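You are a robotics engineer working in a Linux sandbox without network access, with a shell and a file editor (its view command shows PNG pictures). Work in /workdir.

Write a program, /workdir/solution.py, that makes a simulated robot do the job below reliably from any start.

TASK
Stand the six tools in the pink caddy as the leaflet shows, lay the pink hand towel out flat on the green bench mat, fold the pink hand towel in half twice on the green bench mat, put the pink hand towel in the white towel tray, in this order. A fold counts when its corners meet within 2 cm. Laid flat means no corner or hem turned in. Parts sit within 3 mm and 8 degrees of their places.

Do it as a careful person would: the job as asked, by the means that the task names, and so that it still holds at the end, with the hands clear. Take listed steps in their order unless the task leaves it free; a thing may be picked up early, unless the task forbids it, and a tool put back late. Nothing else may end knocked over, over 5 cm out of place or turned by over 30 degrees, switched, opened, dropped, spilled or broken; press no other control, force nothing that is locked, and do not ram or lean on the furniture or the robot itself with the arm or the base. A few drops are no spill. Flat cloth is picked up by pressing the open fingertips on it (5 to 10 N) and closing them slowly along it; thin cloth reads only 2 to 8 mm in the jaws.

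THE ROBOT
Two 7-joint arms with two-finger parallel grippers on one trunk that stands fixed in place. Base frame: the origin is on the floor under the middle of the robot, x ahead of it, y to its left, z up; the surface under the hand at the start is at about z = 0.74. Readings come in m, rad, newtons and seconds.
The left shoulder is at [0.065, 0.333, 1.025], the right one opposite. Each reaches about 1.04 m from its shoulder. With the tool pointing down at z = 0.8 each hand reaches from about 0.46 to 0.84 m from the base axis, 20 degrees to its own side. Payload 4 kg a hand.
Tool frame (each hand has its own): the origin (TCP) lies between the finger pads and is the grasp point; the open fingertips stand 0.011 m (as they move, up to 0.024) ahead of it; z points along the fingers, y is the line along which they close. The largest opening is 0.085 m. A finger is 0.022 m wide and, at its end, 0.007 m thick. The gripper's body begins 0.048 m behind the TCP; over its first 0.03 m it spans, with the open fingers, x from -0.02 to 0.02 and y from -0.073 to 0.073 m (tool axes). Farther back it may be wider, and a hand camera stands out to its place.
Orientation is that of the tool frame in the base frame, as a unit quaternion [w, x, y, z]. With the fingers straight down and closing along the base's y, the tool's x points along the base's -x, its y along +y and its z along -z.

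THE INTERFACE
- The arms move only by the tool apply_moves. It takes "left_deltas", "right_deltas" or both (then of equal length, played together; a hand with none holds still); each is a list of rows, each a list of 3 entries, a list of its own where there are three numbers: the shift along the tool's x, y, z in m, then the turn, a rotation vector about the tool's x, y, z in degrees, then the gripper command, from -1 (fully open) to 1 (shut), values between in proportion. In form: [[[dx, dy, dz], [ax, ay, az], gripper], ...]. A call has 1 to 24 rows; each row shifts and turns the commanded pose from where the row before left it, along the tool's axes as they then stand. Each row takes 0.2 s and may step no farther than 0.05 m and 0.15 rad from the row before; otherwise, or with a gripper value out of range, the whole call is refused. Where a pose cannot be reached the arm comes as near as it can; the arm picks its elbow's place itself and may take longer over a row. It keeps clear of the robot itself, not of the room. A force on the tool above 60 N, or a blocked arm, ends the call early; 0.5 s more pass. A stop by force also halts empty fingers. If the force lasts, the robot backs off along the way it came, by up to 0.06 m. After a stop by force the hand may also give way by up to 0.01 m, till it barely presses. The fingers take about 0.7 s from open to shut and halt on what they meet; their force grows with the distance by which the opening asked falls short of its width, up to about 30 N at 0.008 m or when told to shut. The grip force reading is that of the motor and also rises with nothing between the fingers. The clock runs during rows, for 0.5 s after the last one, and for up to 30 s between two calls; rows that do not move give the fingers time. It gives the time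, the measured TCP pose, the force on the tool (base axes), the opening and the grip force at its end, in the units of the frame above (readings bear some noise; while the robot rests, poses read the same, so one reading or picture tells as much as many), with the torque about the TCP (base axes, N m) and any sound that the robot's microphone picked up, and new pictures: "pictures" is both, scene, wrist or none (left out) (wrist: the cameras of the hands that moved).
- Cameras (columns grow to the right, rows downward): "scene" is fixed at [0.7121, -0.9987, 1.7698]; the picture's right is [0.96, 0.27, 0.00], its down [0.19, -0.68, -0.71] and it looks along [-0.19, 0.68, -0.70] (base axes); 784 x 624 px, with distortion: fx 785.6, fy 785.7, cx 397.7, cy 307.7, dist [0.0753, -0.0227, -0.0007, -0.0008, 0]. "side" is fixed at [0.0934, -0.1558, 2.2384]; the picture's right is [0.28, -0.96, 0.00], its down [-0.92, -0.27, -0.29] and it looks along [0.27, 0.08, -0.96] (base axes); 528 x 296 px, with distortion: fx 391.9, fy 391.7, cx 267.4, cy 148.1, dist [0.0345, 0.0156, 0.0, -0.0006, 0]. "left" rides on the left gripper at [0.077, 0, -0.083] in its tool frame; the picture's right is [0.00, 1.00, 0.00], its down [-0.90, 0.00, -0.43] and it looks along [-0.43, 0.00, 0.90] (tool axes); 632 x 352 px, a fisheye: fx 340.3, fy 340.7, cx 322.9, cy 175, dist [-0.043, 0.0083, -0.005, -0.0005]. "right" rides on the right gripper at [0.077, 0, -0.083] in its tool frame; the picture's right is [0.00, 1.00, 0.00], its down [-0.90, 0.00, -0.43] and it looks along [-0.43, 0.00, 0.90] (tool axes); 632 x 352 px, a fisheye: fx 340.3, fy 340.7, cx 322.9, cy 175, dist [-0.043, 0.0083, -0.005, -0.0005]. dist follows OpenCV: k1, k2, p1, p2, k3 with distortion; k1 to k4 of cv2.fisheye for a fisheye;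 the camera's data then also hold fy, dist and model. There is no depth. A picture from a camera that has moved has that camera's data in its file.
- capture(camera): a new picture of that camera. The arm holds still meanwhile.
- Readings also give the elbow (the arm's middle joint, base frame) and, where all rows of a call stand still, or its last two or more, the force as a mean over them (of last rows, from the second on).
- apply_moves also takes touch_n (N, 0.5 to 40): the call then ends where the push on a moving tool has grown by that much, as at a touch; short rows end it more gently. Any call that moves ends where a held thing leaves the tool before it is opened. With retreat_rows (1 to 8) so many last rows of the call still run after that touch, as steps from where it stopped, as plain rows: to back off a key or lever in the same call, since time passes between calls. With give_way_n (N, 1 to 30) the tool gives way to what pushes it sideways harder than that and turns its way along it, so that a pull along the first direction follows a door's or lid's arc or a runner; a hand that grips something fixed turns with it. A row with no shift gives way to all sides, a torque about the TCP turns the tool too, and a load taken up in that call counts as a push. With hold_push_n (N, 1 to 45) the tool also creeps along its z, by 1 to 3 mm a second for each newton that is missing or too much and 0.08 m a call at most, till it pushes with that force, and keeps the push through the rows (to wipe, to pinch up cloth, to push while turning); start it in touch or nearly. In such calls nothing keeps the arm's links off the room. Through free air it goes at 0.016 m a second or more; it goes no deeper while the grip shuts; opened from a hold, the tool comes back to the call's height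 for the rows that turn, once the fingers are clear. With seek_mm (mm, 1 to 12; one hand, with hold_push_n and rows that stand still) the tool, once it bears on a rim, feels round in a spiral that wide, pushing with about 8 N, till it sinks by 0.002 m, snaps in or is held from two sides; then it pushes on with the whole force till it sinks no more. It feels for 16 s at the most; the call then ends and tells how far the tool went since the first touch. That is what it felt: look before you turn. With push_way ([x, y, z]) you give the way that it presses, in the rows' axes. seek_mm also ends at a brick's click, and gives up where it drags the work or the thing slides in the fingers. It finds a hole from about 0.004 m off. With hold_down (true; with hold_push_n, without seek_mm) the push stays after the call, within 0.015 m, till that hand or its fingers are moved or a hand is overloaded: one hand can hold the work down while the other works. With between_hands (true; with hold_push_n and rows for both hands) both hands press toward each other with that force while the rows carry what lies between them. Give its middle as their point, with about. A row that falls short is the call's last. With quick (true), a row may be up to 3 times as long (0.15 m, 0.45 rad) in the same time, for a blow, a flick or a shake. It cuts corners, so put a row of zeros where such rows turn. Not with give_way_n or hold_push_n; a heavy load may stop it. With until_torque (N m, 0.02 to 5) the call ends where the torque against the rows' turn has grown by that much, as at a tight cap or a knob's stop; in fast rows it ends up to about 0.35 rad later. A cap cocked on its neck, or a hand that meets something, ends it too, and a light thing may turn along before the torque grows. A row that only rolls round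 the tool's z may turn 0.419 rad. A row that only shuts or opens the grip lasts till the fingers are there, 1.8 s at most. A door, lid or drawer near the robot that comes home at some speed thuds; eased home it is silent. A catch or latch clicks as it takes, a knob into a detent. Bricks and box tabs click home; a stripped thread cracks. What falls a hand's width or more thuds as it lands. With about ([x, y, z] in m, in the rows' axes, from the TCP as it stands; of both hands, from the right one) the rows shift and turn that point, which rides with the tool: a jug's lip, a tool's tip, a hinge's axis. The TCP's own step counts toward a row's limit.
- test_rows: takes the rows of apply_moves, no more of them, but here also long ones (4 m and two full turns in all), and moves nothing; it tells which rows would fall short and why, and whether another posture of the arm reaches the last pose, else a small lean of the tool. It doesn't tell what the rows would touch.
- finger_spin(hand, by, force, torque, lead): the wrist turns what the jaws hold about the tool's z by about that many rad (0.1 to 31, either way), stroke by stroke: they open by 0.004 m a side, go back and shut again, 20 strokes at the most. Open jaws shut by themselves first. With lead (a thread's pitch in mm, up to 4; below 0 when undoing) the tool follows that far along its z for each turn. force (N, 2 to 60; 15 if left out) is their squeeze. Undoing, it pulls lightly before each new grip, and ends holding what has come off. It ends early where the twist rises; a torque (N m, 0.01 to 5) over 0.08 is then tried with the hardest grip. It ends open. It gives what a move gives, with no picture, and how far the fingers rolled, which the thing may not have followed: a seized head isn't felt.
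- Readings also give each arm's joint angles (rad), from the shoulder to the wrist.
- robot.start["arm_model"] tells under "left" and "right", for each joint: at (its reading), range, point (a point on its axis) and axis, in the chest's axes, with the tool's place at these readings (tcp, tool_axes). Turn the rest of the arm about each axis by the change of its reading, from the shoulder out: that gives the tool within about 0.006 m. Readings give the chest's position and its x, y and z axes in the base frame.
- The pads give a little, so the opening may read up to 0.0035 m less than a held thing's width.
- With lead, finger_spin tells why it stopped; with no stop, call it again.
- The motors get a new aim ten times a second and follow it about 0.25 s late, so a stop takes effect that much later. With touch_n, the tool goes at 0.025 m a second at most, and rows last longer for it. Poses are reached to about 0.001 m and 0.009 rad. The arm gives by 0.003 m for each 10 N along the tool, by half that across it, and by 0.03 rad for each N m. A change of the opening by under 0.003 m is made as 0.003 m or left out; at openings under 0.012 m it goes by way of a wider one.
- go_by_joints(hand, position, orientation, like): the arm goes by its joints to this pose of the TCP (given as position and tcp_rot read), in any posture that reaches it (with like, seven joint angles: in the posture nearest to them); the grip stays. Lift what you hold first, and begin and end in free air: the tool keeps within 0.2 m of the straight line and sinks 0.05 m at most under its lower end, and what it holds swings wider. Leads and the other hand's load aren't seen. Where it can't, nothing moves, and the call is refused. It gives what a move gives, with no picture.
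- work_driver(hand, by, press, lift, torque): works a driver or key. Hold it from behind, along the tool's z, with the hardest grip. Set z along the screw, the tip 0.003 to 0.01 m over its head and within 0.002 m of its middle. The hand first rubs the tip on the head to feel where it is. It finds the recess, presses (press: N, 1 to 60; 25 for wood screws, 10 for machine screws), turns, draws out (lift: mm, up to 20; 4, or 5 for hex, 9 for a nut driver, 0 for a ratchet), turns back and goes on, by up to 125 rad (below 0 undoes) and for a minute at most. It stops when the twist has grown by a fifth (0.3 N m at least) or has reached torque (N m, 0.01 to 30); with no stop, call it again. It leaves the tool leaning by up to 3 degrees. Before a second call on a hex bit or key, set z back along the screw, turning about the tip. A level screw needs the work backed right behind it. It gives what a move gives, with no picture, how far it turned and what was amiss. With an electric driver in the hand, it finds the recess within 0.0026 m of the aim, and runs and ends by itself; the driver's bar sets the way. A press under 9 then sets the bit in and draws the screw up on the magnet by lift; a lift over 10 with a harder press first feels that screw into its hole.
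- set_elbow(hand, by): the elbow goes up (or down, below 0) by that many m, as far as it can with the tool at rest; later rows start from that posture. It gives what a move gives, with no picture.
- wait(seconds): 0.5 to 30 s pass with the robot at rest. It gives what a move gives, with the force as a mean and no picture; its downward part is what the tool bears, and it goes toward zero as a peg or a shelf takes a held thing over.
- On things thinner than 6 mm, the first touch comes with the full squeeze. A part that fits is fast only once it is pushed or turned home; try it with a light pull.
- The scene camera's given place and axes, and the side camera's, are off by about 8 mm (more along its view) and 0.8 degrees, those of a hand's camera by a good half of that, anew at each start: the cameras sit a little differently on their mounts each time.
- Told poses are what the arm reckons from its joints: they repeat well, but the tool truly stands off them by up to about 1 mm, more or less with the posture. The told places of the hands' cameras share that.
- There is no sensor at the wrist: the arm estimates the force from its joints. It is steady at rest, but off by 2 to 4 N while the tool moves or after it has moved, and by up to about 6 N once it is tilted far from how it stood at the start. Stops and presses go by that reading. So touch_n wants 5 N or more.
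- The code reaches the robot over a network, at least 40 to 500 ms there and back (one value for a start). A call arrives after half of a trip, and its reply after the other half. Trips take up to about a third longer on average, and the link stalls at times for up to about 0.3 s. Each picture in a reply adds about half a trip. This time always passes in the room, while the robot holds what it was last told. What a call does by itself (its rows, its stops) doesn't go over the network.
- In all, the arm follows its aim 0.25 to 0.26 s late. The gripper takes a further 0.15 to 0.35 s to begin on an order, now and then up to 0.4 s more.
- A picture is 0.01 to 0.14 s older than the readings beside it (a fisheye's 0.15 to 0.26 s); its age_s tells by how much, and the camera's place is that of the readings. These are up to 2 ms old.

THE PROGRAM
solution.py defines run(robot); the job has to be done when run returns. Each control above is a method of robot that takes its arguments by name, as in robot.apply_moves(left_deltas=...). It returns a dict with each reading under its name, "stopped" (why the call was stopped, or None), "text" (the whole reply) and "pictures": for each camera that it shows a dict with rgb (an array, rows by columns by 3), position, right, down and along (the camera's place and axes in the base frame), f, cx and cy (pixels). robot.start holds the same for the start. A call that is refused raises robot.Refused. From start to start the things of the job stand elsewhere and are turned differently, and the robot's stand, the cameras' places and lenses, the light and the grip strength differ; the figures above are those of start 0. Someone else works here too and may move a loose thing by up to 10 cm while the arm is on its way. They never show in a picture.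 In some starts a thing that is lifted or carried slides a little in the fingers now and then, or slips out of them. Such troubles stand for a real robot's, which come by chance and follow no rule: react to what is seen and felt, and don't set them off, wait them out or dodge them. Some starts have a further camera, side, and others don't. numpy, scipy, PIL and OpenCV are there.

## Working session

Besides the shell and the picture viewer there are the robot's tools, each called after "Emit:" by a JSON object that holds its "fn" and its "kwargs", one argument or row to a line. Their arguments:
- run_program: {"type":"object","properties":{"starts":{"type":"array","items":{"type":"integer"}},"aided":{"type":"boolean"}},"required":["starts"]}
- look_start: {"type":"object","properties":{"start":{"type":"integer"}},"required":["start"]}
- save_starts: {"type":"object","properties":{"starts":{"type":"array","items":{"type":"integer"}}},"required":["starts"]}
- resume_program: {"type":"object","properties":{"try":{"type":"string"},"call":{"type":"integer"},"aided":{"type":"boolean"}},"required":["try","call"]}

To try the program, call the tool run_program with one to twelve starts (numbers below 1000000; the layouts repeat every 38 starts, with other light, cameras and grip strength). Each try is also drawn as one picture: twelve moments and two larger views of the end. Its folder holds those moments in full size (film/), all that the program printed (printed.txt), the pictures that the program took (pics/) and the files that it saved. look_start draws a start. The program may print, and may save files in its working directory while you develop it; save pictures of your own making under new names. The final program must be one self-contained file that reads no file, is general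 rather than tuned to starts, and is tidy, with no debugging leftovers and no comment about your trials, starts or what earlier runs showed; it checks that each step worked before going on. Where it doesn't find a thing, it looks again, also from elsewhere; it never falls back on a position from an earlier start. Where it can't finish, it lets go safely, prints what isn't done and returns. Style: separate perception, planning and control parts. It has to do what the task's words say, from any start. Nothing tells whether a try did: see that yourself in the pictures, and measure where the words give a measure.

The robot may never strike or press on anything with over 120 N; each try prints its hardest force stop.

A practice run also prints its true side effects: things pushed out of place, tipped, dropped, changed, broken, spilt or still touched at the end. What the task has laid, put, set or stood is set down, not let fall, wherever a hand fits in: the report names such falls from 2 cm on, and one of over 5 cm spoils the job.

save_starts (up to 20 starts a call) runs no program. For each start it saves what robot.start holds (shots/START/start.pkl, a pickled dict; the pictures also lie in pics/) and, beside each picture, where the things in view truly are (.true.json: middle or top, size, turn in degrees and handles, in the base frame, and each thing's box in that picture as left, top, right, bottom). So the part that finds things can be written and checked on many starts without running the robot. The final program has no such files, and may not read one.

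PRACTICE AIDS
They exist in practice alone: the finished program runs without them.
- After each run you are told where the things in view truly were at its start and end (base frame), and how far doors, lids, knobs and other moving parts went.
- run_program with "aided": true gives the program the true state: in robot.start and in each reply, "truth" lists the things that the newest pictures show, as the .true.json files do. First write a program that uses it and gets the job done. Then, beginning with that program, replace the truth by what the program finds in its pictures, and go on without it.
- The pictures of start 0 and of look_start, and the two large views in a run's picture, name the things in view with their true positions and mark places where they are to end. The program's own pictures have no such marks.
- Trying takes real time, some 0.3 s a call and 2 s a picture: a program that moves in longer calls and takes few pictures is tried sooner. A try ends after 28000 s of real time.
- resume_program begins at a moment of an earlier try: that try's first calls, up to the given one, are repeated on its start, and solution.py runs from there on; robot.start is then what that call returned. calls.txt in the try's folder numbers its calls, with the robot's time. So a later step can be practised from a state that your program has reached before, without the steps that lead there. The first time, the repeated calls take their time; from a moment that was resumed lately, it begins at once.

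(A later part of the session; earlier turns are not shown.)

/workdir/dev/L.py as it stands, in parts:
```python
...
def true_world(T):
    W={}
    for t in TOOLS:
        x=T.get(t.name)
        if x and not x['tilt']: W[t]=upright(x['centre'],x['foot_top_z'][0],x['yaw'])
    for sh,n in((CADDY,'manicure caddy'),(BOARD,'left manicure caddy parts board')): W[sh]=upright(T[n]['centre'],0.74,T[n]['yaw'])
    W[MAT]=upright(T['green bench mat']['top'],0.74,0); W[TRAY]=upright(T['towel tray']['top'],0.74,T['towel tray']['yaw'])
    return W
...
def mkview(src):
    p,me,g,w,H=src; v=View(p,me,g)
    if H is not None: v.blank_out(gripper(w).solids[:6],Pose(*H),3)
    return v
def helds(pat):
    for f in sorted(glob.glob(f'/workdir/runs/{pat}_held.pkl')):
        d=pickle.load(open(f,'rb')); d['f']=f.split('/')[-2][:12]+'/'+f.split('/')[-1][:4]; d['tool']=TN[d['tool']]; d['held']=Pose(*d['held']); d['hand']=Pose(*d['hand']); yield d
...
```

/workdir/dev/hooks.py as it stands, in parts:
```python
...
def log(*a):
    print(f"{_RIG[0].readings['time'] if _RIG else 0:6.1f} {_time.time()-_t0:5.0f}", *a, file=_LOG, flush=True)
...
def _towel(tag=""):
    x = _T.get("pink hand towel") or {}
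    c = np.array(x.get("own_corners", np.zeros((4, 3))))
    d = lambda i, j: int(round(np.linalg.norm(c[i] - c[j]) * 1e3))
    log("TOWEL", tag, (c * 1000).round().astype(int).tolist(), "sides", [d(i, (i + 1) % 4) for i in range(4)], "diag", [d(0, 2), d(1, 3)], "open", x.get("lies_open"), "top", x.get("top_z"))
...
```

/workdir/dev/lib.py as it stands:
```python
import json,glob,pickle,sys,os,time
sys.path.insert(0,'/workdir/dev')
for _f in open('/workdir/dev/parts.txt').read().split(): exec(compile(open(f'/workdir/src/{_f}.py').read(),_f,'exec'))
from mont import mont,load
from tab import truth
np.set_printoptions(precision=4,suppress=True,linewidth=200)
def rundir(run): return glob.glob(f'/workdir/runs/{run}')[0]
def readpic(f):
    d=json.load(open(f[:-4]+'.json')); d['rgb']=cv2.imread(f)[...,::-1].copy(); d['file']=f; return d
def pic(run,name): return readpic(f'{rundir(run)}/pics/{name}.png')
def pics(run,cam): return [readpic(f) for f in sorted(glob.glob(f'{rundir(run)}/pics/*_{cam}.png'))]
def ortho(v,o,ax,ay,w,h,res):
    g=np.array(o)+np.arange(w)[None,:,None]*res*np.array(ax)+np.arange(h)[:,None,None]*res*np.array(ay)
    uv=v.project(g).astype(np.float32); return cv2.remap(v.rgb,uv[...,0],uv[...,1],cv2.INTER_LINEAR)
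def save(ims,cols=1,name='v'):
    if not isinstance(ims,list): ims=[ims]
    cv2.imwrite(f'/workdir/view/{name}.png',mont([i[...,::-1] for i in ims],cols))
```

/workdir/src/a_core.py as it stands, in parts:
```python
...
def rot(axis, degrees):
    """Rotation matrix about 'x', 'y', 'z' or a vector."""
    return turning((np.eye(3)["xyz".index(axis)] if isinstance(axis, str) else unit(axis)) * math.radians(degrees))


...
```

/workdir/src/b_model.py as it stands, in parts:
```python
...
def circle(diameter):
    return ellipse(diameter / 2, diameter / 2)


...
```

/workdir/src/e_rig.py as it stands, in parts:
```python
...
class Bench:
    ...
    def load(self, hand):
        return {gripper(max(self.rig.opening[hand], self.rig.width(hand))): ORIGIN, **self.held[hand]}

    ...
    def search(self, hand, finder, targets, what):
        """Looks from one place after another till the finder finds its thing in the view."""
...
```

```bash
cd /workdir; cat src/d_cloth.py
```

```text
# ---------------------------------------------------------------- pinching and laying cloth

PINCH_OPENING, PEEL_OPENING, PACKET_OPENING, HOVER, WIPE = 0.05, 0.03, 0.06, 0.06, 0.025
HEM_INSET, SIDE_INSET = PINCH_OPENING / 2 + 0.01, 0.014
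PITCHES = (0, 12, -12, 24, -24)
FARTHEST_HANG, HANDY_REACH, FIRST_SKEW = 0.21, 0.5, 1.8


@dataclass
class Pinch:
    """Where on the towel a hand takes hold: for each turn off the best closing line, the place.

    The best closing line has the heading outward, toward the edge that will lead. With a lean
    the rear finger stands lower than the front one.
    """
    outward: float
    places: dict
    side: int = 0
    layers: int = 1
    opening: float = PINCH_OPENING
    lean: float = 0.0

    @property
    def point(self):
        return next(iter(self.places.values()))


@dataclass
class Lay:
    """How hanging cloth of some length is laid: the hands go the way and end about a point, at most span apart.

    They start so far back that the lower hem is dragged a little, which keeps it from turning under.
    At the end the pinched pleat is wiped out, and the cloth so much farther ahead.
    """
    end: np.ndarray
    way: float
    length: float
    span: float
    drag: float
    wipes, tilts, leans = True, (0, 15, 30, 45, -15), (0,) * 9

    def curve(self, side, span):
        """The fingertips' way on one side (1 is left, going forward)."""
        share = np.linspace(1, 0, 8)
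        back = np.r_[(self.length + self.drag) * share * (0.55 + 0.45 * share), 0.0]
        xy = self.end + side * span / 2 * direction(self.way + 90) - np.outer(back, direction(self.way))
        return np.c_[xy, BENCH_Z + np.r_[0.025 + self.length * share, 0.006 + CLOTH]]

    def lifting(self, pose, top):
        halfway = pose.toward(top, 0.5)
        return [pose.raised(0.05), halfway.raised(min(0.05, 0.5 * (top.p[2] - pose.p[2]))), top]

    def leaving(self, R, opening):
        """How a hand with these axes lets go: its two shifts, and the opening."""
        ahead = at_height(direction(self.way), 0.0)
        return opening / 2 * R[:, 1] * np.sign(R[:, 1] @ ahead), WIPE * ahead, opening + 0.005


@dataclass
class Stowing:
    """How the folded towel is drawn by its crease over the tray's rim, to lie about a middle.

    The hand leans back meanwhile. This keeps the bend that the layers have at the pinch, so they do not shear.
    """
    start: np.ndarray
    middle: np.ndarray
    way: float
    lean: float
    span, wipes, tilts = 0.0, False, (0,)

    @property
    def leans(self):
        return self.lean * np.array([1, 1, 1, 1, 0.7, 0.3])

    def curve(self, side, span):
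        ahead = np.maximum([-0.112, -0.062, -0.032, -0.007, 0.018, 0.04], (self.start - self.middle) @ direction(self.way))
        heights = np.array([0.07, 0.07, 0.065, 0.052, 0.038, 0.028])
        return np.c_[self.middle + np.outer(ahead, direction(self.way)), BENCH_Z + heights]

    def lifting(self, pose, top):
        R = leaning(pose.R, heading(pose.R[:2, 1] * np.sign(pose.R[:2, 1] @ direction(self.way))), 0.8 * self.lean)
        return [by_fingertips(pose.to_world(UP * fingertip_reach(0.0)) + 0.055 * UP, R), top]

    def leaving(self, R, opening):
        ahead = at_height(direction(self.way), 0.0)
        return 0.015 * ahead + 0.004 * UP, 0.012 * ahead + 0.02 * UP, 0.035


@dataclass
class Fold:
    """The measures of a fold.

    The layers are pinched at an inset from the side, by leaning hands. These come down to a height
    over the bench, short of the mirror image of their pinches by what the crease takes up.
    """
    layers: int
    thickness: float
    opening: float
    hem: float
    inset: float
    lean: float
    height: float
    short: float
    release: float
    brush: tuple

    @property
    def slide(self):
        return self.opening / 2 - 0.004


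FIRST_FOLDS = (Fold(1, CLOTH, 0.026, 0.008, 0.022, 4, 0.021, 0.009, 0.021, ((0.015, 0.004), (0.015, 0.015))),
               Fold(1, CLOTH, 0.04, 0.014, 0.024, 4, 0.024, 0.013, 0.026, ((0.026, 0.005), (0.015, 0.015))))
SECOND_FOLD = Fold(2, 4 * CLOTH, 0.05, 0.017, 0.086, 8, 0.035, 0.0165, 0.03, ((0.045, -0.005), (0.015, 0.015)))


@dataclass
class Turnover:
    """How an edge is laid on the opposite one: on each side the fingertips go in an arc from their start.

    The goals are the corners that stay down, and the skew (degrees) turns the upper half against them.
    At the end the fingers open a little and brush the hem forward, so that it falls flat.
    """
    fold: Fold
    way: float
    length: float
    skew: float
    starts: dict
    goals: dict
    wipes, tilts, leans = False, Lay.tilts, Lay.leans

    @property
    def span(self):
        return np.linalg.norm(self.starts[max(self.starts)] - self.starts[min(self.starts)])

    def end(self, side):
        start, across = self.starts[side], direction(self.way + 90)
        reach = self.goals[side] - side * self.fold.inset * across - start
        end = start + 2 * reach - (self.length + self.fold.short) * unit(reach)
        pivot = np.mean(list(self.goals.values()), axis=0) - 0.75 * self.length * direction(self.way)
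        return pivot + rot("z", self.skew)[:2, :2] @ (end - pivot)

    def curve(self, side, span):
        angle, travel = np.radians(np.linspace(0, 180, 9)), self.end(side) - self.starts[side]
        free = self.length - 2 * (self.fold.hem + self.fold.slide) - 0.01
        height = np.linspace(0.012, self.fold.height, 9) + 0.36 * free * np.sin(angle)
        return np.c_[self.starts[side] + np.outer((1 - np.cos(angle)) / 2, travel), BENCH_Z + height]

    def lifting(self, pose, top):
        return [top]

    def leaving(self, R, opening):
        ahead = at_height(direction(self.way), 0.0)
        return *(along * ahead + up * UP for along, up in self.fold.brush), self.fold.release


def leaning(R, way, lean):
    """These axes of a hand, with its fingers turned toward the way by so many degrees."""
    return rot(at_height(direction(way - 90), 0.0), lean) @ R


def by_fingertips(point, R, opening=0.0):
    """The hand's pose with the middle of its fingertips at the point."""
    return Pose(point - R[:, 2] * fingertip_reach(opening), R)


@dataclass
class Hold:
    """One hand's part in a carry: its pinch and pose there, its side, and its axes at the top and end of the lay."""
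    pinch: Pinch
    pose: Pose
    top: np.ndarray
    end: np.ndarray
    cost: float

    def lifting(self, lay, span):
        return lay.lifting(self.pose, self.laying(lay, span)[0])

    def laying(self, lay, span):
        points = lay.curve(self.pinch.side, span)
        shares = np.clip(np.linspace(0, 1.2, len(points)), 0, 1)
        axes = (Pose(np.zeros(3), self.top).toward(Pose(np.zeros(3), self.end), share).R for share in shares)
        return [by_fingertips(point, leaning(R, lay.way, lean)) for point, R, lean in zip(points, axes, lay.leans)]


def poses_of(holds):
    return {hand: hold.pose for hand, hold in holds.items()}


def opening_of(holds):
    return max(hold.pinch.opening for hold in holds.values())


def above(arm, pose):
    """The pose raised over all things."""
    return arm.within_reach(pose.raised(CEILING + 0.03 - pose.p[2]))


def aside(arm, pose):
    """The pose raised over all things, and toward the arm's own side."""
    return arm.within_reach(above(arm, pose).shifted([0, 0.08 * np.sign(arm.shoulder[1]), 0]))


def at_ease(arm, pose):
    q = arm.posture(pose)
    return q is not None and arm.joint_margin(q) > 0.1 and q[3] > 0.25


def has_room(around, pose, opening):
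    hand = {gripper(opening): ORIGIN}
    return min(around.gap(pose, hand), around.leaflet_gap(pose, hand) + 0.03) > 0.002


def ways_to_hold(around, pinch, lay, span):
    """The holds that one hand can take at a pinch and keep through the lay, with their postures; the best first."""
    arm, curve = around.arm, lay.curve(pinch.side, lay.span)

    def on_curve(R, k):
        return by_fingertips(curve[k], leaning(R, lay.way, lay.leans[k]))

    @functools.cache
    def suits_end(yaw, pitch):
        R = hand_axes(yaw, pitch)
        last, opening = left_at(lay, on_curve(R, -1), R, pinch.opening)
        return has_room(around, last, opening) and at_ease(arm, last) and at_ease(arm, on_curve(R, -2))

    choices = itertools.product(pinch.places, (90, -90), PITCHES)
    for turn, flip, pitch in sorted(choices, key=lambda choice: 1.5 * abs(choice[0]) + abs(choice[2])):
        yaw = lay.way + turn + flip
        end = next((hand_axes(yaw, last) for last in (pitch,) + PITCHES if suits_end(yaw, last)), None)
        R = leaning(hand_axes(pinch.outward + turn + flip, pitch), pinch.outward, pinch.lean)
        height = BENCH_Z + pinch.layers * CLOTH * (0.5 if pinch.lean else 1.0) + 0.011 * abs(R[2, 0])
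        pose = by_fingertips(at_height(pinch.places[turn], height), R, pinch.opening)
        if end is None or not (has_room(around, pose, pinch.opening) and at_ease(arm, pose)):
            continue
        tops = (rot("y", -tilt) @ hand_axes(yaw, pitch) for tilt in lay.tilts)
        top = next((R for R in tops if at_ease(arm, on_curve(R, 0))), None)
        if top is not None and at_ease(arm, pose.raised(HOVER)):
            hold = Hold(pinch, pose, top, end, (1.5 * abs(turn) + abs(pitch)) / 20)
            postures = postures_along(around, hold, lay, span)
            if postures is not None:
                yield hold, postures


def left_at(lay, end, R, opening):
    """The hand's pose and opening once it has let go at the end of a lay, pressing a little."""
    *shifts, last_opening = lay.leaving(R, opening)
    return end.shifted(sum(shifts) - 0.006 * UP), last_opening


def postures_along(around, hold, lay, span):
    """The arm's postures at the poses of a carry, or None."""
    arm, opening, laying = around.arm, hold.pinch.opening, hold.laying(lay, lay.span)
    stages = [(pose, opening) for pose in (above(arm, hold.pose), hold.pose.raised(HOVER), hold.pose)]
    stages += [(pose, 0.01) for pose in hold.lifting(lay, span) + laying[2::2]]
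    return postures_through(around, stages + [left_at(lay, laying[-1], hold.end, opening)])


def postures_through(around, stages):
    """The arm's postures at these poses and openings, where it can follow them and keeps clear; else None."""
    arm = around.arm
    if not all(has_room(around, pose, opening) for pose, opening in stages):
        return None
    q, postures = arm.posture(stages[0][0]), []
    for pose, _ in stages:
        steps = None if q is None else arm.follow(q, [pose])
        q = steps and steps[-1]
        if q is None or arm.joint_margin(q) < 0.08 or q[3] < 0.2 or around.gap(pose, {}, q) < 0.002:
            return None
        postures.append((pose, q))
    for (start, _), (goal, width) in zip(stages, stages[1:]):
        shares = np.linspace(0, 1, steps_between(start, goal, 0.02, 0.2) + 1)[1:-1]
        if any(around.gap(start.toward(goal, share), {gripper(width): ORIGIN}) < 0.002 for share in shares):
            return None
    return postures


def hands_apart(arms, first, second):
    hand = gripper(PINCH_OPENING)
    return all(gap_of_balls(arms[0].balls(qa), arms[1].balls(qb)) > 0.01 and gap_between(hand, a, hand, b) > 0.012
               for (a, qa), (b, qb) in zip(first, second))


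def plan_carry(arounds, pinches, lay):
    """How the hands take hold at one or two pinches, so that they can lift the towel and lay it; or None."""
    if not all(pinch.places for pinch in pinches):
        return None
    span = np.linalg.norm(pinches[0].point - pinches[-1].point)
    leftward = math.cos(math.radians(lay.way)) * (pinches[0].side - pinches[-1].side) / 2
    orders = [HANDS, HANDS[::-1]][::1 if leftward > 0 else -1][:1 if abs(leftward) > 0.7 else 2]
    for hands in orders:
        holds = [ways_to_hold(arounds[hand], pinch, lay, span) for hand, pinch in zip(hands, pinches)]
        best = list(itertools.takewhile(bool, (next(more, None) for more in holds)))
        if len(best) < len(holds):
            continue
        options = [[first, *itertools.islice(more, 7 if span else 0)] for first, more in zip(best, holds)]
        for choice in sorted(itertools.product(*options), key=lambda choice: sum(hold.cost for hold, _ in choice)):
            if not span or hands_apart([arounds[hand].arm for hand in hands], choice[0][1], choice[1][1]):
                return {hand: hold for hand, (hold, _) in zip(hands, choice)}, lay
    return None


def first_carry(arounds, wishes):
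    """The plan for the first of these pinches and lays that the arms can do, or None."""
    return next(filter(None, (plan_carry(arounds, pinches, lay) for pinches, lay in wishes)), None)


# ---------------------------------------------------------------- spreading, folding and stowing


def plan_spread_place(things):
    """Where the open towel is clear of all things and lies best on the mat: its middle and its turn."""
    rim = at_height(box(TOWEL_LENGTH, TOWEL_WIDTH), 0.0)
    rim = np.r_[rim, points_along(rim, np.roll(rim, -1, axis=0), 0.01)[0]]
    shifts = Chart((-0.035, -0.08), (-0.01, 0.1), 0.005).xy.reshape(-1, 2)
    best, most = None, -np.inf
    for turn in range(-30, 31, 3):
        points = things[MAT].p[:2] + shifts[:, None] + (rim @ rot("z", turn).T)[:, :2]
        room = np.min([off_footprint(*thing, points).min(axis=1) for thing in without(things).items()], axis=0)
        overhang = off_footprint(MAT, things[MAT], points).max(axis=1)
        merit = (2 * np.minimum(room, 0.012) + 0.5 * np.minimum(room, 0.035) - np.maximum(overhang, -0.01)
                 - 0.1 * np.linalg.norm(shifts - [-0.02, 0], axis=1) - 1e-4 * abs(turn))
        if merit.max() > most:
            best, most = (things[MAT].p[:2] + shifts[merit.argmax()], turn), merit.max()
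    return best


def place_for_fingers(outline, tip, outward, side_inset):
    """The place nearest to the tip at which both open fingertips stand on the cloth, or None."""
    chart = Chart(tip.point - 0.11, tip.point + 0.11, 0.001)
    mask = cv2.fillPoly(np.zeros(chart.xy.shape[:2], np.float32), [np.round(chart.index(outline)).astype(np.int32)], 1)
    places = chart.xy[40:-40, 40:-40].reshape(-1, 2)
    soles = [along * direction(outward) + across * direction(outward + 90)
             for along in (-HEM_INSET, 0, HEM_INSET) for across in (-side_inset, side_inset)]
    places = places[np.all([sample(mask, chart.index(places + sole)) > 0.5 for sole in soles], axis=0)]
    return places[np.linalg.norm(places - tip.point, axis=1).argmin()] if len(places) else None


def pinch_at_tip(outline, tip, outward, side, layers):
    """A pinch near a tip. Where several layers are expected it is a narrow one, which takes only the top one."""
    opening, inset = (PINCH_OPENING, SIDE_INSET) if layers == 1 else (PEEL_OPENING, SIDE_INSET + 0.01)
    places = {turn: place_for_fingers(outline, tip, outward + turn, inset) for turn in (0, 20, -20, 40, -40, 65, -65)}
    return Pinch(outward, {turn: place for turn, place in places.items() if place is not None}, side, layers, opening)


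def edges_to_take(outline, tips):
    """Pairs of tips that may be the ends of a short edge, each with a merit and the edge's outward heading."""
    found = []
    for first, second in itertools.permutations(tips, 2):
        edge = second.point - first.point
        length, outward = np.linalg.norm(edge), heading(edge) - 90
        beyond = ((outline - first.point) @ direction(outward)).max()
        if 0.11 < length < TOWEL_WIDTH + 0.015 and beyond < 0.06:
            unlike = sum(abs(tip.angle - 90) for tip in (first, second))
            found.append((0.5 * length - 0.001 * unlike - 1.5 * beyond, first, second, wrap(outward)))
    return found


def lays_of_spreading(mat, place, away):
    """Ways to lay the hanging towel at the place, going away from the robot or toward it; the best first."""
    middle, turn = place
    way, length = turn + (0 if away else 180), TOWEL_LENGTH - HEM_INSET - PINCH_OPENING / 2
    end = middle + (length - TOWEL_LENGTH / 2 - WIPE) * direction(way)
    if away:
        options = [(end - short * direction(way), drag) for short, drag in ((0, 0.08), (0, 0.05), (0.025, 0.05))]
    else:
        end = end + (end[0] + length - mat.p[0] - FARTHEST_HANG) * direction(way)
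        options = [(end + drag * direction(way), drag) for drag in (0.03, 0.015, 0.0)]
    return [Lay(end + beside * direction(turn + 90), way, length, TOWEL_WIDTH - 2 * SIDE_INSET, drag)
            for beside in (0, 0.014, -0.014) for end, drag in options]


def plan_spreading(arounds, outline, place, facing, layers):
    """The carry that takes the towel by the ends of a short edge and lays it out at the place; or None.

    An edge that faces the given way is preferred.
    """
    edges = edges_to_take(outline, tips_of(outline))
    edges.sort(key=lambda edge: -edge[0] - 0.06 * math.cos(math.radians(edge[3] - facing)))

    def wishes():
        for _, first, second, outward in edges[:4]:
            pinches = [pinch_at_tip(outline, tip, outward + np.clip(wrap(along - 90 - outward), -40, 40), side, layers)
                       for tip, along, side in ((first, first.going, -1), (second, second.coming, 1))]
            for away in [True] * (abs(outward) < 120) + [False] * (abs(outward) > 60):
                yield from ((pinches, lay) for lay in lays_of_spreading(arounds["left"].mat, place, away))

    return first_carry(arounds, wishes())


def plan_drawing_out(arounds, outline, place, facing, layers):
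    """The carry by which one hand lifts the towel by a tip, so that it falls open, and draws it out; or None."""
    middle, way = place

    def oddness(tip):
        return abs(tip.angle - 90) - 40 * math.cos(math.radians(tip.outward - facing))

    pinches = (pinch_at_tip(outline, tip, tip.outward, 0, layers) for tip in sorted(tips_of(outline), key=oddness))
    lays = [Lay(middle + ahead * direction(way), way, length, 0.0, 0.03)
            for length, ahead in ((0.38, 0.15), (0.34, 0.13), (0.3, 0.11), (0.24, 0.09))]
    return first_carry(arounds, (([pinch], lay) for pinch in pinches for lay in lays))


def plan_turnover(arounds, sheet, fold, way, sides, draw, skew=0.0):
    """The carry that draws the towel back and turns its rear edge over on the one that faces the way; or None.

    The edge is taken at its left (side 1), its right (-1) or both. The rear fingers stand just off the hem,
    so that it rides up between the jaws, while the front ones slide the towel back.
    """
    right_front, left_front, left_back, right_back = np.roll(sheet.corners, -sheet.toward(way), axis=0)
    ahead, left = unit(right_front + left_front - left_back - right_back), unit(left_back - right_back)
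    corners = {1: (left_back, left_front), -1: (right_back, right_front)}
    points = {side: corners[side][0] - side * fold.inset * left + fold.hem * ahead for side in sides}
    length = TOWEL_LENGTH if fold.layers == 1 else np.linalg.norm(np.subtract(*corners[sides[0]]))
    lay = Turnover(fold, heading(ahead), length, skew, {side: points[side] - draw * ahead for side in sides},
                   {side: corners[side][1] - (fold.slide + draw) * ahead for side in sides})
    pinches = [Pinch(lay.way, {0: points[side]}, side, fold.layers, fold.opening, fold.lean) for side in sides]
    return plan_carry(arounds, pinches, lay)


def plan_second_fold(arounds, sheet, first_way, way):
    """One hand takes both layers, on the side of the hems."""
    side = int(np.sign(wrap(first_way - way)))
    plans = (plan_turnover(arounds, sheet, SECOND_FOLD, way, [side], draw) for draw in (0.0, 0.04))
    return next(filter(None, plans), None)


def sheet_at(middle, turn, length, width):
    corners = at_height(box(length, width), 0.0) @ rot("z", turn).T
    return Sheet(middle + points_along(corners, np.roll(corners, -1, axis=0), OUTLINE_STEP)[0][:, :2])


def plan_folding(arounds, sheet, fold):
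    """The carry of the first fold and the way of the second, such that the arms can do both; or None.

    The second fold pushes the inner layers out, so the first lays its half a little toward the second's way.
    """
    k = int((sheet.sides[:2] + sheet.sides[2:]).argmax())
    away = wrap(heading(sheet.edges[k] - sheet.edges[k + 2]), 180)
    options = [(way, draw, sheet.middle + (TOWEL_LENGTH / 4 - fold.slide - draw) * direction(way))
               for way in (away, away + 180) for draw in np.arange(0, 0.13, 0.03)]
    options.sort(key=lambda option: abs(option[2][0] - HANDY_REACH) + 1.2 * option[1])
    for leeway, second, (way, draw, place) in itertools.product((1, 0), (away + 90, away - 90), options):
        strips = (sheet_at(place + leeway * shift, away, TOWEL_LENGTH / 2, TOWEL_WIDTH) for shift in box(0.03, 0.016))
        if all(plan_second_fold(arounds, strip, way, second) for strip in strips):
            plan = plan_turnover(arounds, sheet, fold, way, [1, -1], draw, FIRST_SKEW * np.sign(wrap(second - way)))
            if plan:
                return plan, second
    return None


def way_into(tray, start):
    """The heading across the tray's long side that leads into it from a place."""
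    return wrap(tray.yaw + 180 * ((tray.p[:2] - start) @ direction(tray.yaw) < 0))


def plan_stowing(arounds, sheet, open_way, tray):
    """The carry that takes the folded towel into the tray, if it lies before it with its last crease ahead; or None.

    All layers are pinched, with one finger just off the crease.
    """
    k, way = sheet.toward(open_way + 180), way_into(tray, sheet.middle)
    outward, off = heading(sheet.edges[k]) - 90, np.abs(tray.to_local(at_height(sheet.middle, 0.0)))
    if abs(wrap(way - outward)) > 16 or off[0] > 0.28 or off[1] > 0.055:
        return None
    point = sheet.corners[k] + sheet.edges[k] / 2 - 0.022 * direction(outward)
    pinch = Pinch(outward, {0: point}, 0, 4, PACKET_OPENING, -11)
    way += np.clip(wrap(outward - way), -6, 6)
    return first_carry(arounds, (([pinch], Stowing(point, tray.p[:2], way, lean)) for lean in (38, 30, 20, 10)))


def plan_sliding(arounds, sheet, hem_way, stops):
    """The hand and its poses that, pressing on the folded towel, slide it by stops (middle and turn); or None."""
    things, mat = arounds["left"].things, arounds["left"].mat
    for middle, turn in stops[1:]:
        outline = sheet.moved(middle, turn).outline
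        if (min(off_footprint(*thing, outline).min() for thing in things.items()) < 0.008
                or outline[:, 0].min() < mat.p[0] + BENCH_FRONT - 0.02):
            return None
    for pitch, hand, flip in itertools.product(PITCHES[:3], HANDS[::-1], (90, -90)):
        around, height = arounds[hand], BENCH_Z + 4 * CLOTH + 0.011 * abs(math.sin(math.radians(pitch)))
        path = [by_fingertips(at_height(middle, height), hand_axes(hem_way + flip + turn, pitch), FULL_OPENING)
                for middle, turn in stops]
        if postures_through(around, [(pose, FULL_OPENING) for pose in [above(around.arm, path[0])] + path]):
            return hand, path
    return None


def plan_lining_up(arounds, sheet, hem_way, open_way, tray, free_place):
    """The slide that brings the folded towel before the tray, with its last crease ahead; or None."""
    outward = heading(sheet.edges[sheet.toward(open_way + 180)]) - 90
    for slant, distance in itertools.product((0, 10, -10), (0.215, 0.25)):
        way = way_into(tray, free_place) + slant
        goal, turn = tray.p[:2] - distance * direction(way), wrap(way - outward)
        if plan_stowing(arounds, sheet.moved(goal, turn), open_way + turn, tray) is None:
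            continue
        turns = [turn] if abs(turn) < 120 else [turn, turn - 360 * np.sign(turn)]
        for pivot, turn in itertools.product(((sheet.middle + goal) / 2, free_place), turns):
            stops = [(sheet.middle, 0.0)] + [(pivot, share * turn) for share in np.linspace(0, 1, 7)] + [(goal, turn)]
            plan = plan_sliding(arounds, sheet, hem_way, stops)
            if plan:
                return plan
    return None
```

```bash
cd /workdir; python3 dev/st.py '068_*' | cut -c1-1200; grep -A1 "TOWEL look" runs/068_start127/log.txt | grep SHEET | cut -c1-200; timeout 100 python3 dev/tw.py 068_start127
```

```text
117 g16 g16 g16 [the almond oil bottle does not go into its socket] [the almond oil bottle was not found] [the almond oil bottle was not found] [the almond oil bottle was not found] [the almond oil bottle was not found] [the almond oil bottle was not found] [the almond oil bottle was not found]
118 g38 [the dusting brush does not stand in its socket] g18 0.4 |w-3 g4/7 0.92 |w177 g4/4 1.0 |F1 w-2 g8/3 g3/3 0.52 L-3,+8 R+5,+7 |F2 w89 g10 0.28 +8,+2 +5,+4 -8,+10 =18 ^32 <est13> |S4 w82 0.27 +7,+2 +5,+4 -9,+8 =17 ^30 <est12> |L4 w81 g14 0.21 +8,+1 +7,+1 -10,+1 =18 ^61 <notfolded 2> |L4 w-3 g4 0.28 +15,+19 +70,+27 +41,+68 =80 ^48 |w177 g11/10 0.33 |w-3 g8 0.43 |w177 g9/4 0.49 |w-3 g6/4 0.52 |w-3 g6 0.47 |w177 g4/8 0.57 |w-3 g5/7 1.0 |F1 w-2 g7/6 g2/3 0.53 L-2,+15 R-7,+11 |F2 w89 g7 0.28 +14,+2 +14,+9 +0,+0 =17 ^41 <est13> |S4 w82 0.27 +15,+3 +14,+9 +0,+0 =17 ^41 <est13> |L4 w81 [time] [time]
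119 [the dusting brush does not stand in its socket] [the balm stick does not stand in its socket] g30 0.38 |w0 g7/4 0.98 |w180 g4/4 1.0 |F1 w-1 g8/8 g3/3 0.53 L+9,-9 R-4,-8 |F2 w-92 g12 0.27 +8,-4 +13,-3 +0,-11 =15 ^35 <est9> |S4 w86 0.28 +6,-5 +9,-2 -4,-7 =15 ^31 <est10> |L4 w85 g12 0.26 +5,-6 +10,-4 -4,-6 =15 ^42 <est14>
121 [something has been moved] g27 g27 [the dusting brush does not stand in its socket] [the balm stick does not stand in its socket] 0.36 |w0 g7/4 0.94 |w180 g4/4 1.0 |F1 w-1 g3/3 g3/2 0.53 L-4,+7 R+1,+8 |F2 w90 0.53 |F2 w90 g7 0.27 +7,+4 +12,+3 -5,-1 =17 ^33 <est14> |S4 w84 0.28 +7,+5 +12,+3 -6,-1 =18 ^31 <est16> |L4 w84 g15 0.26 +3,+1 +6,-5 -10,-4 =15 ^41 <est15>
126 [something has been moved] [the dusting brush does not stand in its socket] 0.34 |w0 g8/4 0.98 |w180 g4/4 1.0 |F1 w179 g6/8 g3/5 0.5 L-1,-9 R-6,-7 |F2 w89 g7 0.28 +7,-5 +8,-11 -3,-7 =14 ^34 <est11> |S4 w95 0.27 +7,-5 +8,-11 -4,-7 =13 ^33 <est12> |L4 w98 g16 0.26 -1,-10 -2,-10 -17,-9 =19 ^41 <est21> <est21> |L4 w0 g6 0.6 -283,-99 -44,-78 +156,-62 =441 ^35 |w0 g4/7 0.69 |w180 g4/4 0.8 |w0 g4/4 1.0 |F1 w-180 g6/7 g4/4 0.53 L+21,-9 R-4,-8 |F2 w90 g10 0.27 +8,-3 +22,-12 +9,-29 =30 ^37 <est16> |S4 w99 0.27 +8,-3 +21,-13 +6,-27 =28 ^36 <est16> |L4 w98 g16 0.27 -1,-8 +20,-13 +3,-27 =27 ^45 <est17>
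127 g38 [something has been moved] [something has been moved] [the dusting brush does not stand in its socket] g18 0.4 |w-3 g4/8 0.91 |w177 g4/4 1.0 |w-3 g4/4 0.99 |w177 g4/4 1.0 |w-3 g4/4 0.98 |w-3 g5 0.42 |w177 g8/6 0.48 |w177 g11/7 0.45 |w177 g8/4 0.61 |w-3 g8/6 0.47 |w177 g4/2 SLIP 0.52 |w-3 g4 0.61 |w177 g4/6 0.88 |w-3 [time] [time]
129 g28 g43 0.43 |w0 g5/6 0.97 |w180 g4/5 1.0 |F1 w0 g3/3 g3/3 0.51 L-9,+7 R+14,+12 |F2 w89 g10 0.27 +7,+9 +7,+5 -6,+14 =16 ^34 <est14> |S4 w115 0.27 +7,+9 +7,+4 -5,+13 =15 ^32 <est13> |L4 w112 g12 0.25 +2,+5 +4,+1 -12,+7 =17 ^46 <est13>
136 g27 [the dusting brush does not stand in its socket] [the dusting brush cannot be gripped where it is] [the dusting brush cannot be gripped where it is] [the dusting brush cannot be gripped where it is] [the dusting brush cannot be gripped where it is] [the dusting brush cannot be gripped where it is] [the dusting brush cannot be gripped where it is]
137 g30 [the dusting brush does not stand in its socket] 0.37 |w0 g7/7 0.91 |w180 g4/5 1.0 |F1 w-1 g4/7 g2/3 0.51 L-11,+6 R+4,+7 |F2 w91 g12 0.27 +6,+6 +15,+9 -1,+8 =17 ^31 <est14> |S4 w106 0.28 +6,+6 +15,+8 -1,+8 =17 ^30 <est15> |L4 w106 g10 0.26 +5,+3 +16,+5 -2,+3 =18 ^41 <est15>
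138 [the dusting brush does not stand in its socket] g16 0.4 |w0 g4/8 0.77 |w180 g5/6 1.0 |w0 g4/4 1.0 |F1 w0 g3/8 g3/4 0.53 L+5,-9 R-5,-7 |F2 w-91 g7 0.28 +7,-5 +9,-8 -2,-11 =12 ^35 <est11> |S4 w-267 0.27 +9,-5 +13,-9 +1,-13 =15 ^30 <est14> |L4 w100 g14 0.26 +2,-5 +5,-5 -5,-8 =11 ^42 <est9>
140 g38 [the shine block does not stand in its socket] [the dusting brush does not stand in its socket] g16 0.45 |w0 g4/9 0.91 |w180 g4/4 1.0 |F1 w-1 g3/7 g2/3 0.53 L-3,+5 R+1,+7 |F2 w90 g12 0.28 +5,+3 +11,+8 -4,+6 =15 ^31 <est15> |S4 w63 0.28 +4,+3 +9,+7 -7,+4 =16 ^30 <est14> |L4 w62 g9 0.26 +3,+3 +10,+4 -3,+2 =14 ^41 <est10>
141 [the dusting brush does not stand in its socket] g18 0.42 |w0 g5/7 0.91 |w180 g5/5 1.0 |F1 w-1 g4/7 g3/3 0.52 L-1,+4 R+4,+6 |F2 w91 g13 0.27 +4,+0 +16,+6 +0,+6 =17 ^33 <est14> |S4 w76 0.28 +3,+0 +14,+5 -2,+4 =16 ^31 <est13> |L4 w75 g10 0.26 +4,+0 +15,+3 -2,+0 =17 ^38 <est14>
 431.6   895 SHEET [[451, -12], [430, -153], [683, -112], [625, 107]] sides [142. 256. 227. 211.] dent 13.7 blunt [ 7. 17.  4. 21.] area 0.394
 499.5  1105 SHEET [[364, -197], [713, -146], [729, 70], [369, 93]] sides [352. 217. 360. 290.] dent 13.1 blunt [14.  1.  6.  6.] area 0.896
 553.1  1276 SHEET [[390, -173], [745, -190], [764, 77], [406, 107]] sides [355. 267. 360. 280.] dent 9.2 blunt [2. 4. 4. 3.] area 0.984
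 634.0  1489 SHEET [[360, -165], [718, -168], [721, 96], [365, 113]] sides [358. 264. 357. 278.] dent 8.3 blunt [ 2.  4. 11.  7.] area 0.974
 687.4  1649 SHEET [[392, -171], [748, -181], [764, 85], [404, 110]] sides [356. 266. 360. 281.] dent 6.6 blunt [2. 3. 3. 4.] area 0.986
 765.6  1841 SHEET [[358, -154], [719, -166], [728, 97], [379, 120]] sides [361. 263. 350. 275.] dent 18.4 blunt [ 3.  4. 22.  5.] area 0.957
 827.8  1989 SHEET [[389, 3], [398, -120], [747, -79], [740, 30]] sides [123. 352. 110. 351.] dent 49.5 blunt [42.  2.  3. 55.] area 0.389
 896.8  2208 SHEET [[362, -134], [430, -185], [627, 58], [467, 183]] sides [ 85. 313. 203. 335.] dent 80.2 blunt [15.  2.  1. 80.] area 0.469
 956.8  2388 SHEET [[380, -169], [435, -216], [604, 98], [442, 188]] sides [ 72. 357. 186. 363.] dent 60.6 blunt [10. 20.  2. 80.] area 0.429
1042.5  2579 SHEET [[422, 91], [446, -137], [789, -92], [768, 13]] sides [229. 346. 107. 355.] dent 29.0 blunt [ 9.  2.  7. 12.] area 0.585
1110.9  2760 SHEET [[519, 81], [554, -213], [691, -151], [736, 88]] sides [296. 150. 243. 217.] dent 29.9 blunt [ 4. 18. 14. 19.] area 0.470
1171.8  2927 SHEET [[419, -7], [843, -88], [648, 151], [441, 98]] sides [432. 309. 213. 107.] dent 26.0 blunt [36. 70.  0. 13.] area 0.509
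1228.8  3068 SHEET [[397, -65], [747, -178], [780, 17], [419, 65]] sides [368. 197. 364. 132.] dent 46.4 blunt [47. 72. 10.  5.] area 0.592
1288.2  3240 SHEET [[400, 102], [420, -253], [694, -211], [635, 109]] sides [356. 278. 326. 235.] dent 35.2 blunt [ 5. 11.  4.  3.] area 0.877
```

View /workdir/view/v.png

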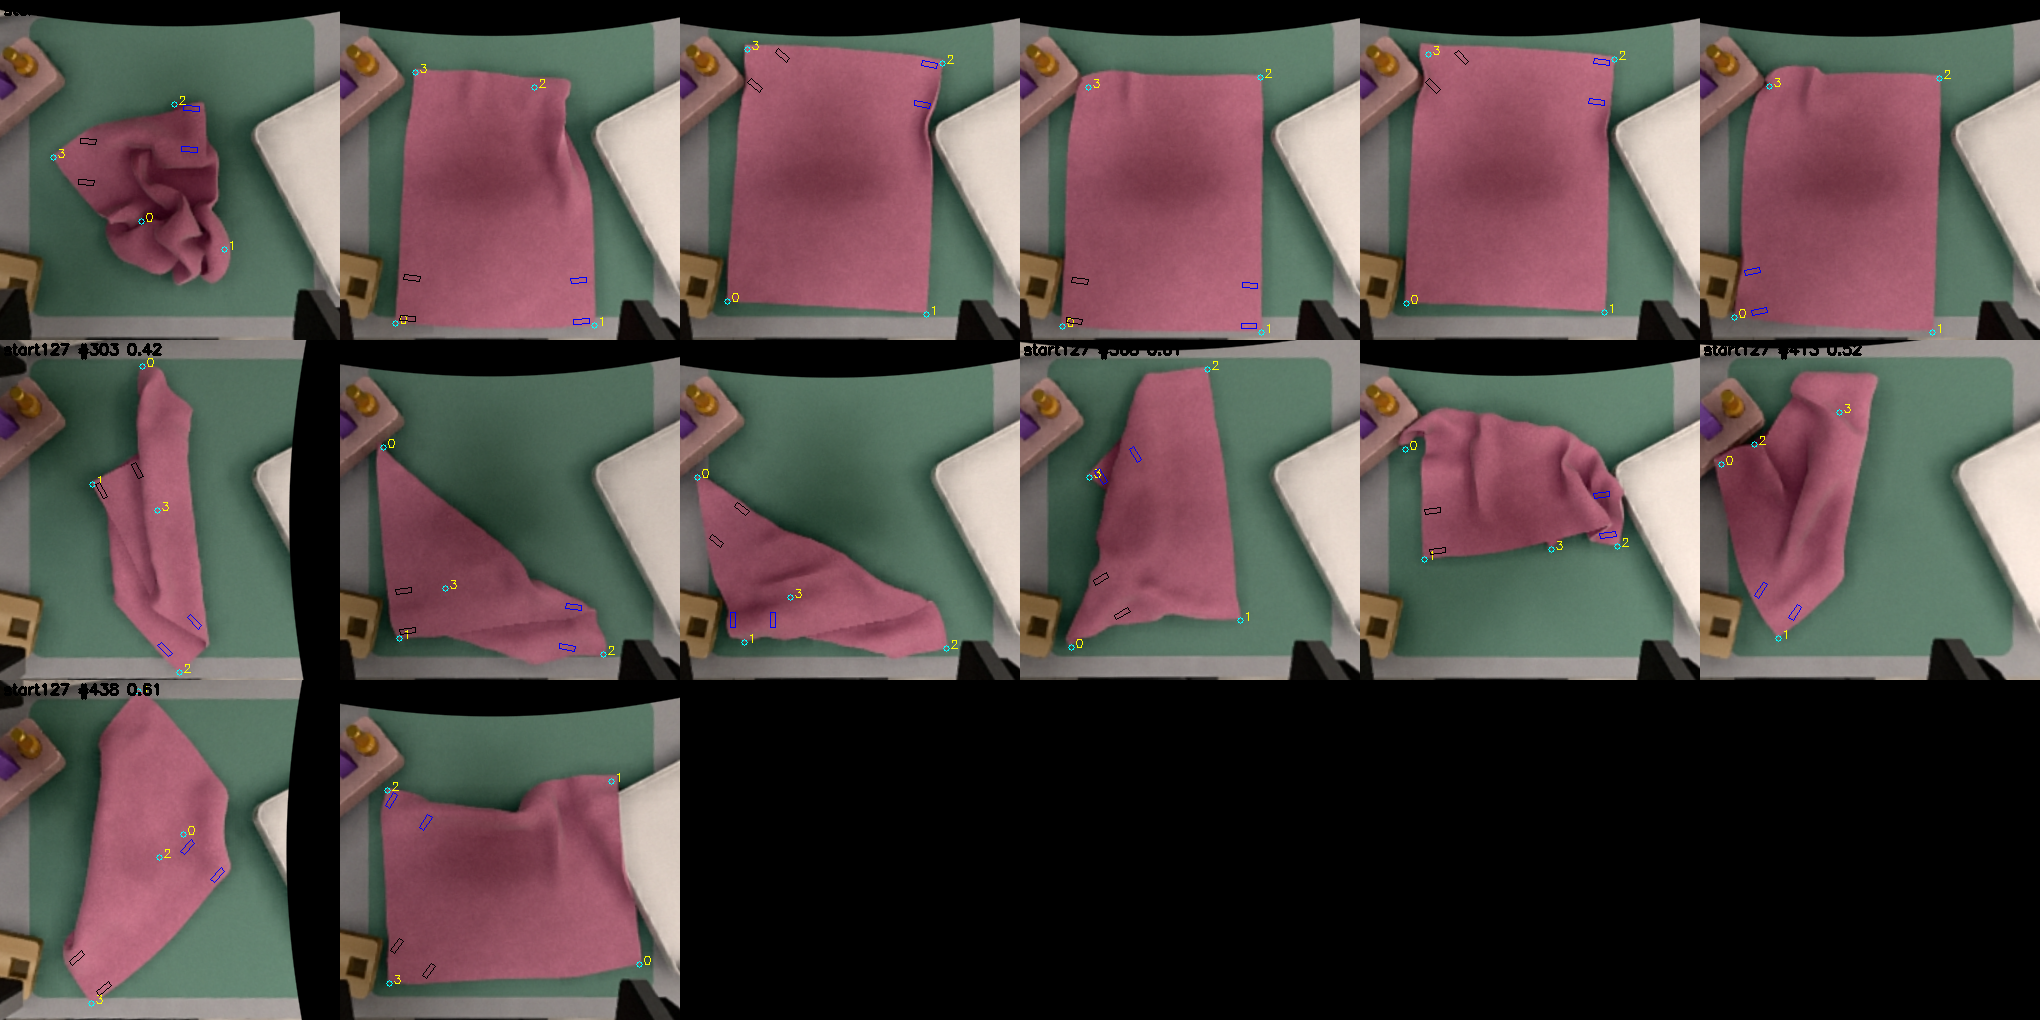

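```bash
cd /workdir; cat dev/tw.py; grep "TOWEL look" runs/068_start127/log.txt | head -6 | cut -c1-220;  grep "TOWEL look" runs/068_start118/log.txt | sed -n 5,8p | cut -c1-220
```

```text
exec(open('/workdir/dev/L.py').read())
def towels(run):
    for f in sorted(glob.glob(f'{rundir(run)}/d*_towel.pkl')):
        d=pickle.load(open(f,'rb')); d['n']=int(os.path.basename(f)[1:4]); yield d
def topview(run,d,res=0.0014,W=340,H=340):
    v=mkview(d['view']); m=d['things']['bench mat'][0]; o=m+[0.235,0.24,0.003]
    im=ortho(v,o,[0,-1,0],[-1,0,0],W,H,res); f=lambda c:(int((o[1]-c[1])/res),int((o[0]-c[0])/res))
    for k,c in enumerate((d['truth'].get('pink hand towel') or {}).get('own_corners',[])): cv2.circle(im,f(c),3,(0,255,255),1); cv2.putText(im,str(k),(f(c)[0]+4,f(c)[1]),0,0.4,(255,255,0),1)
    nxt=[g for g in sorted(glob.glob(f'{rundir(run)}/d*_carry.pkl')) if 0<=int(os.path.basename(g)[1:4])-d['n']<3][:1]
    for g in nxt:
        for h,P in pickle.load(open(g,'rb'))['holds'].items():
            P=Pose(*P)
            for sg in(-1,1): cv2.polylines(im,[np.array([f(P.to_world([x,sg*y,0.023])) for x,y in((-.011,.025),(.011,.025),(.011,.032),(-.011,.032))])],True,(0,0,0) if h=='left' else (0,0,255))
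    cv2.putText(im,f"{run[4:]} #{d['n']} {(d['truth'].get('pink hand towel') or {}).get('lies_open')}",(3,14),0,0.5,(0,0,0),2)
    return im
if __name__=='__main__':
    rows=[[topview(r,d) for d in towels(r)] for r in sys.argv[1:]]; n=min(6,max(map(len,rows)))
    save([im for r in rows for im in r+[np.zeros_like(r[0])]*(-len(r)%n)],n)
 431.6   895 TOWEL look [[514, -27, 743], [475, -144, 743], [679, -74, 744], [604, 96, 744]] sides [123, 216, 186, 152] diag [172, 272] open 0.4 top 0.801
 499.5  1105 TOWEL look [[372, 92, 743], [370, -186, 743], [702, -103, 744], [724, 64, 745]] sides [278, 342, 168, 353] diag [383, 433] open 0.91 top 0.772
 553.1  1276 TOWEL look [[403, 103, 744], [385, -175, 744], [736, -198, 743], [755, 76, 751]] sides [279, 352, 275, 353] diag [449, 447] open 1.0 top 0.76
 634.0  1489 TOWEL look [[368, 111, 744], [360, -168, 744], [716, -167, 743], [702, 74, 773]] sides [279, 356, 243, 337] diag [445, 420] open 0.99 top 0.773
 687.4  1649 TOWEL look [[400, 105, 744], [388, -172, 744], [741, -186, 743], [749, 74, 772]] sides [277, 353, 262, 351] diag [448, 438] open 1.0 top 0.772
 765.6  1841 TOWEL look [[381, 121, 744], [360, -156, 744], [715, -166, 743], [704, 73, 760]] sides [278, 355, 240, 327] diag [440, 414] open 0.98 top 0.761
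 580.4  1448 TOWEL look [[692, 175, 749], [690, 172, 755], [684, 159, 765], [694, 167, 743]] sides [7, 17, 25, 10] diag [24, 14] open 0.28 top 0.772
 623.8  1528 TOWEL look [[617, 55, 748], [615, 53, 755], [609, 40, 764], [618, 48, 743]] sides [8, 17, 24, 9] diag [23, 13] open 0.27 top 0.77
 672.5  1663 TOWEL look [[573, -229, 752], [573, -230, 759], [570, -247, 766], [573, -237, 747]] sides [7, 19, 22, 9] diag [23, 14] open 0.21 top 0.801
 727.2  1825 TOWEL look [[599, -17, 743], [654, -12, 742], [628, 31, 743], [583, -35, 742]] sides [55, 50, 80, 24] diag [56, 75] open 0.28 top 0.788
```

```bash
cd /workdir; cat > dev/t35.py <<'EOF'
exec(open('/workdir/dev/L.py').read())
ims=[]
for d in sorted(glob.glob('/workdir/runs/'+sys.argv[1])):
    L=open(d+'/log.txt').read().split('\n'); import re
    n=None; pend=False; seen=0
    for l in L:
        if 'CARRY' in l: pend='L4' in l and prev=='S4'; prev=l.split()[-1]
        m=re.search(r'#(\d+)',l)
        if m: n=int(m[1])
        if 'SHEET' in l and pend:
            pend=False; D=pickle.load(open(f'{d}/d{n:03d}_towel.pkl','rb')); v=mkview(D['view']); T=D['truth']['towel tray']; R=rot('z',T['yaw']); c=np.array(T['top']); c[2]=0.755
            res=0.0008; im=ortho(v,c+R@[0.14,0.16,0],-R[:,1],-R[:,0],400,350,res); o=c+R@[0.14,0.16,0]
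            for q in D['truth']['pink hand towel']['own_corners']: cv2.circle(im,(int(-(q-o)@R[:,1]/res),int(-(q-o)@R[:,0]/res)),3,(0,255,255),1)
            cv2.putText(im,d[-8:]+' %.0f'%T['yaw'],(3,14),0,0.5,(0,0,255),2); ims.append(im)
save(ims,5)
EOF
timeout 100 python3 dev/t35.py '068_*'; sed -n '/kind L4/,/SHEET/p' runs/068_start118/log.txt | head -24 | cut -c1-230
```

```text
 623.8  1530 CARRY right [ 0.5191 -0.0562  0.764 ] yaw -9 cost 0.0 way 81.37441785755516 kind L4
 627.1  1533   #254 apply 1  | r [0.455, -0.2947, 1.0401] e=[0.  0.3 0.1] [-0.  -0.   0.1] F=[2.6, 0.2, -1.3] w=0.0604 gf=0.1  
 631.0  1538   #255 go_by   | l [0.4551, 0.3647, 1.0404] e=[ 0.1 -0.3  0.4] [0.2 0.3 0. ] F=[0.0, -1.1, 0.6] w=0.0852 gf=0.0  
 639.6  1549   #256 go_by   | r [0.5193, -0.0565, 0.9314] e=[ 0.2 -0.3  0.4] [-0.   0.1  0.1] F=[1.5, -0.1, 0.3] w=0.0604 gf=0.1  
 641.2  1552   #257 apply 5  | r [0.5187, -0.0562, 0.824] e=[-0.4  0.  -0. ] [-0.   0.1  0.1] F=[0.1, -0.5, 0.5] w=0.0604 gf=0.1  
 642.4  1554   #258 apply 3  | r [0.5187, -0.0559, 0.7774] e=[-0.4  0.3 -0.6] [-0.2  0.1  0.1] F=[-0.1, 1.1, 0.9] w=0.0604 gf=0.0  
 644.0  1560   #259 apply 5 {'touch_n': 10} | r [0.5196, -0.0555, 0.7651] e=[0.5 0.7 3.1] [-0.3 -0.1  0.1] F=[-0.4, 1.8, 6.7] w=0.0604 gf=1.4  
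 645.6  1567   #260 apply 5 {'hold_push_n': 8} | r [0.5196, -0.0554, 0.765] e=[0.5 0.8 3. ] [-0.1  0.   0. ] F=[-1.3, 0.6, 9.0] w=0.0608 gf=1.8  
 648.4  1583   #261 apply 5 {'hold_push_n': 8} | r [0.5218, -0.0531, 0.7745] e=[0. 0. 0.] [0. 0. 0.] F=[2.2, 3.0, 11.8] w=0.0144 gf=40.3  
 650.0  1591   #262 apply 5  | r [0.5201, -0.056, 0.7764] e=[0. 0. 0.] [0. 0. 0.] F=[2.1, 2.6, 3.4] w=0.0144 gf=39.3  
 652.3  1605   #263 apply 8  | r [0.5097, -0.0927, 0.8273] e=[-1.3 -0.5 -1.6] [ 0.3 -0.1 -0.1] F=[2.3, -0.4, -0.3] w=0.014 gf=37.5  
 655.1  1623   #264 apply 11  | r [0.4848, -0.2525, 0.7907] e=[-1.9 -0.1 -0.8] [ 0.4 -0.1 -0.1] F=[0.2, 0.3, -0.4] w=0.0132 gf=35.4  
 657.1  1634   #265 apply 4  | r [0.4852, -0.2536, 0.7908] e=[-1.5 -1.2 -0.7] [ 0.1  0.4 -0.2] F=[2.0, 0.7, 0.2] w=0.0348 gf=0.7  
 658.1  1638   #266 apply 2  | r [0.4835, -0.2677, 0.7945] e=[-1.  -0.5 -1. ] [ 0.1  0.3 -0.2] F=[0.1, 1.7, 0.0] w=0.0352 gf=0.1  
 659.3  1642   #267 apply 3  | r [0.4811, -0.2795, 0.8147] e=[-1.6 -0.4 -0.8] [ 0.1  0.4 -0.2] F=[1.5, 0.6, -2.5] w=0.0352 gf=0.7  
 660.5  1646   #268 apply 3  | r [0.4811, -0.2799, 0.8746] e=[-1.6 -0.8 -0.9] [ 0.1  0.3 -0.2] F=[0.7, 0.7, -1.9] w=0.0348 gf=0.1  
 661.7  1650   #269 apply 3  | r [0.4799, -0.2797, 0.9273] e=[-1.2  0.2 -0.9] [0. 0. 0.] F=[1.9, -0.6, -2.0] w=0.0348 gf=0.0  
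 663.1  1651   #270 apply 1  | r [0.4801, -0.2797, 0.9271] e=[-1.   0.2 -1.1] [ 0.3  0.1 -0. ] F=[1.3, 0.4, -0.6] w=0.0848 gf=0.0  
 672.5  1661   #271 go_by   | r [0.5059, -0.2175, 1.1474] e=[-0.6  0.   0.3] [-0.2  0.   0.2] F=[1.6, -0.1, -1.0] w=0.0848 gf=0.1  
 672.5  1663   #272 capture right
 672.5  1663 TOWEL look [[573, -229, 752], [573, -230, 759], [570, -247, 766], [573, -237, 747]] sides [7, 19, 22, 9] diag [23, 14] open 0.21 top 0.801
 672.5  1663 SHEET [[366, -316], [553, -325], [570, -232], [398, -196]] sides [187.  95. 175. 125.] dent 4.9 blunt [3. 2. 2. 2.] area 0.200
 672.5  1665 CARRY right [ 0.5224 -0.2603  0.7749] yaw -74 cost 1.5 way -3 kind L4
 676.0  1668   #273 apply 1  | r [0.5059, -0.2176, 1.1474] e=[-0.6 -0.1  0.3] [-0.2  0.   0.2] F=[1.5, 0.0, -1.0] w=0.03 gf=0.1  
```

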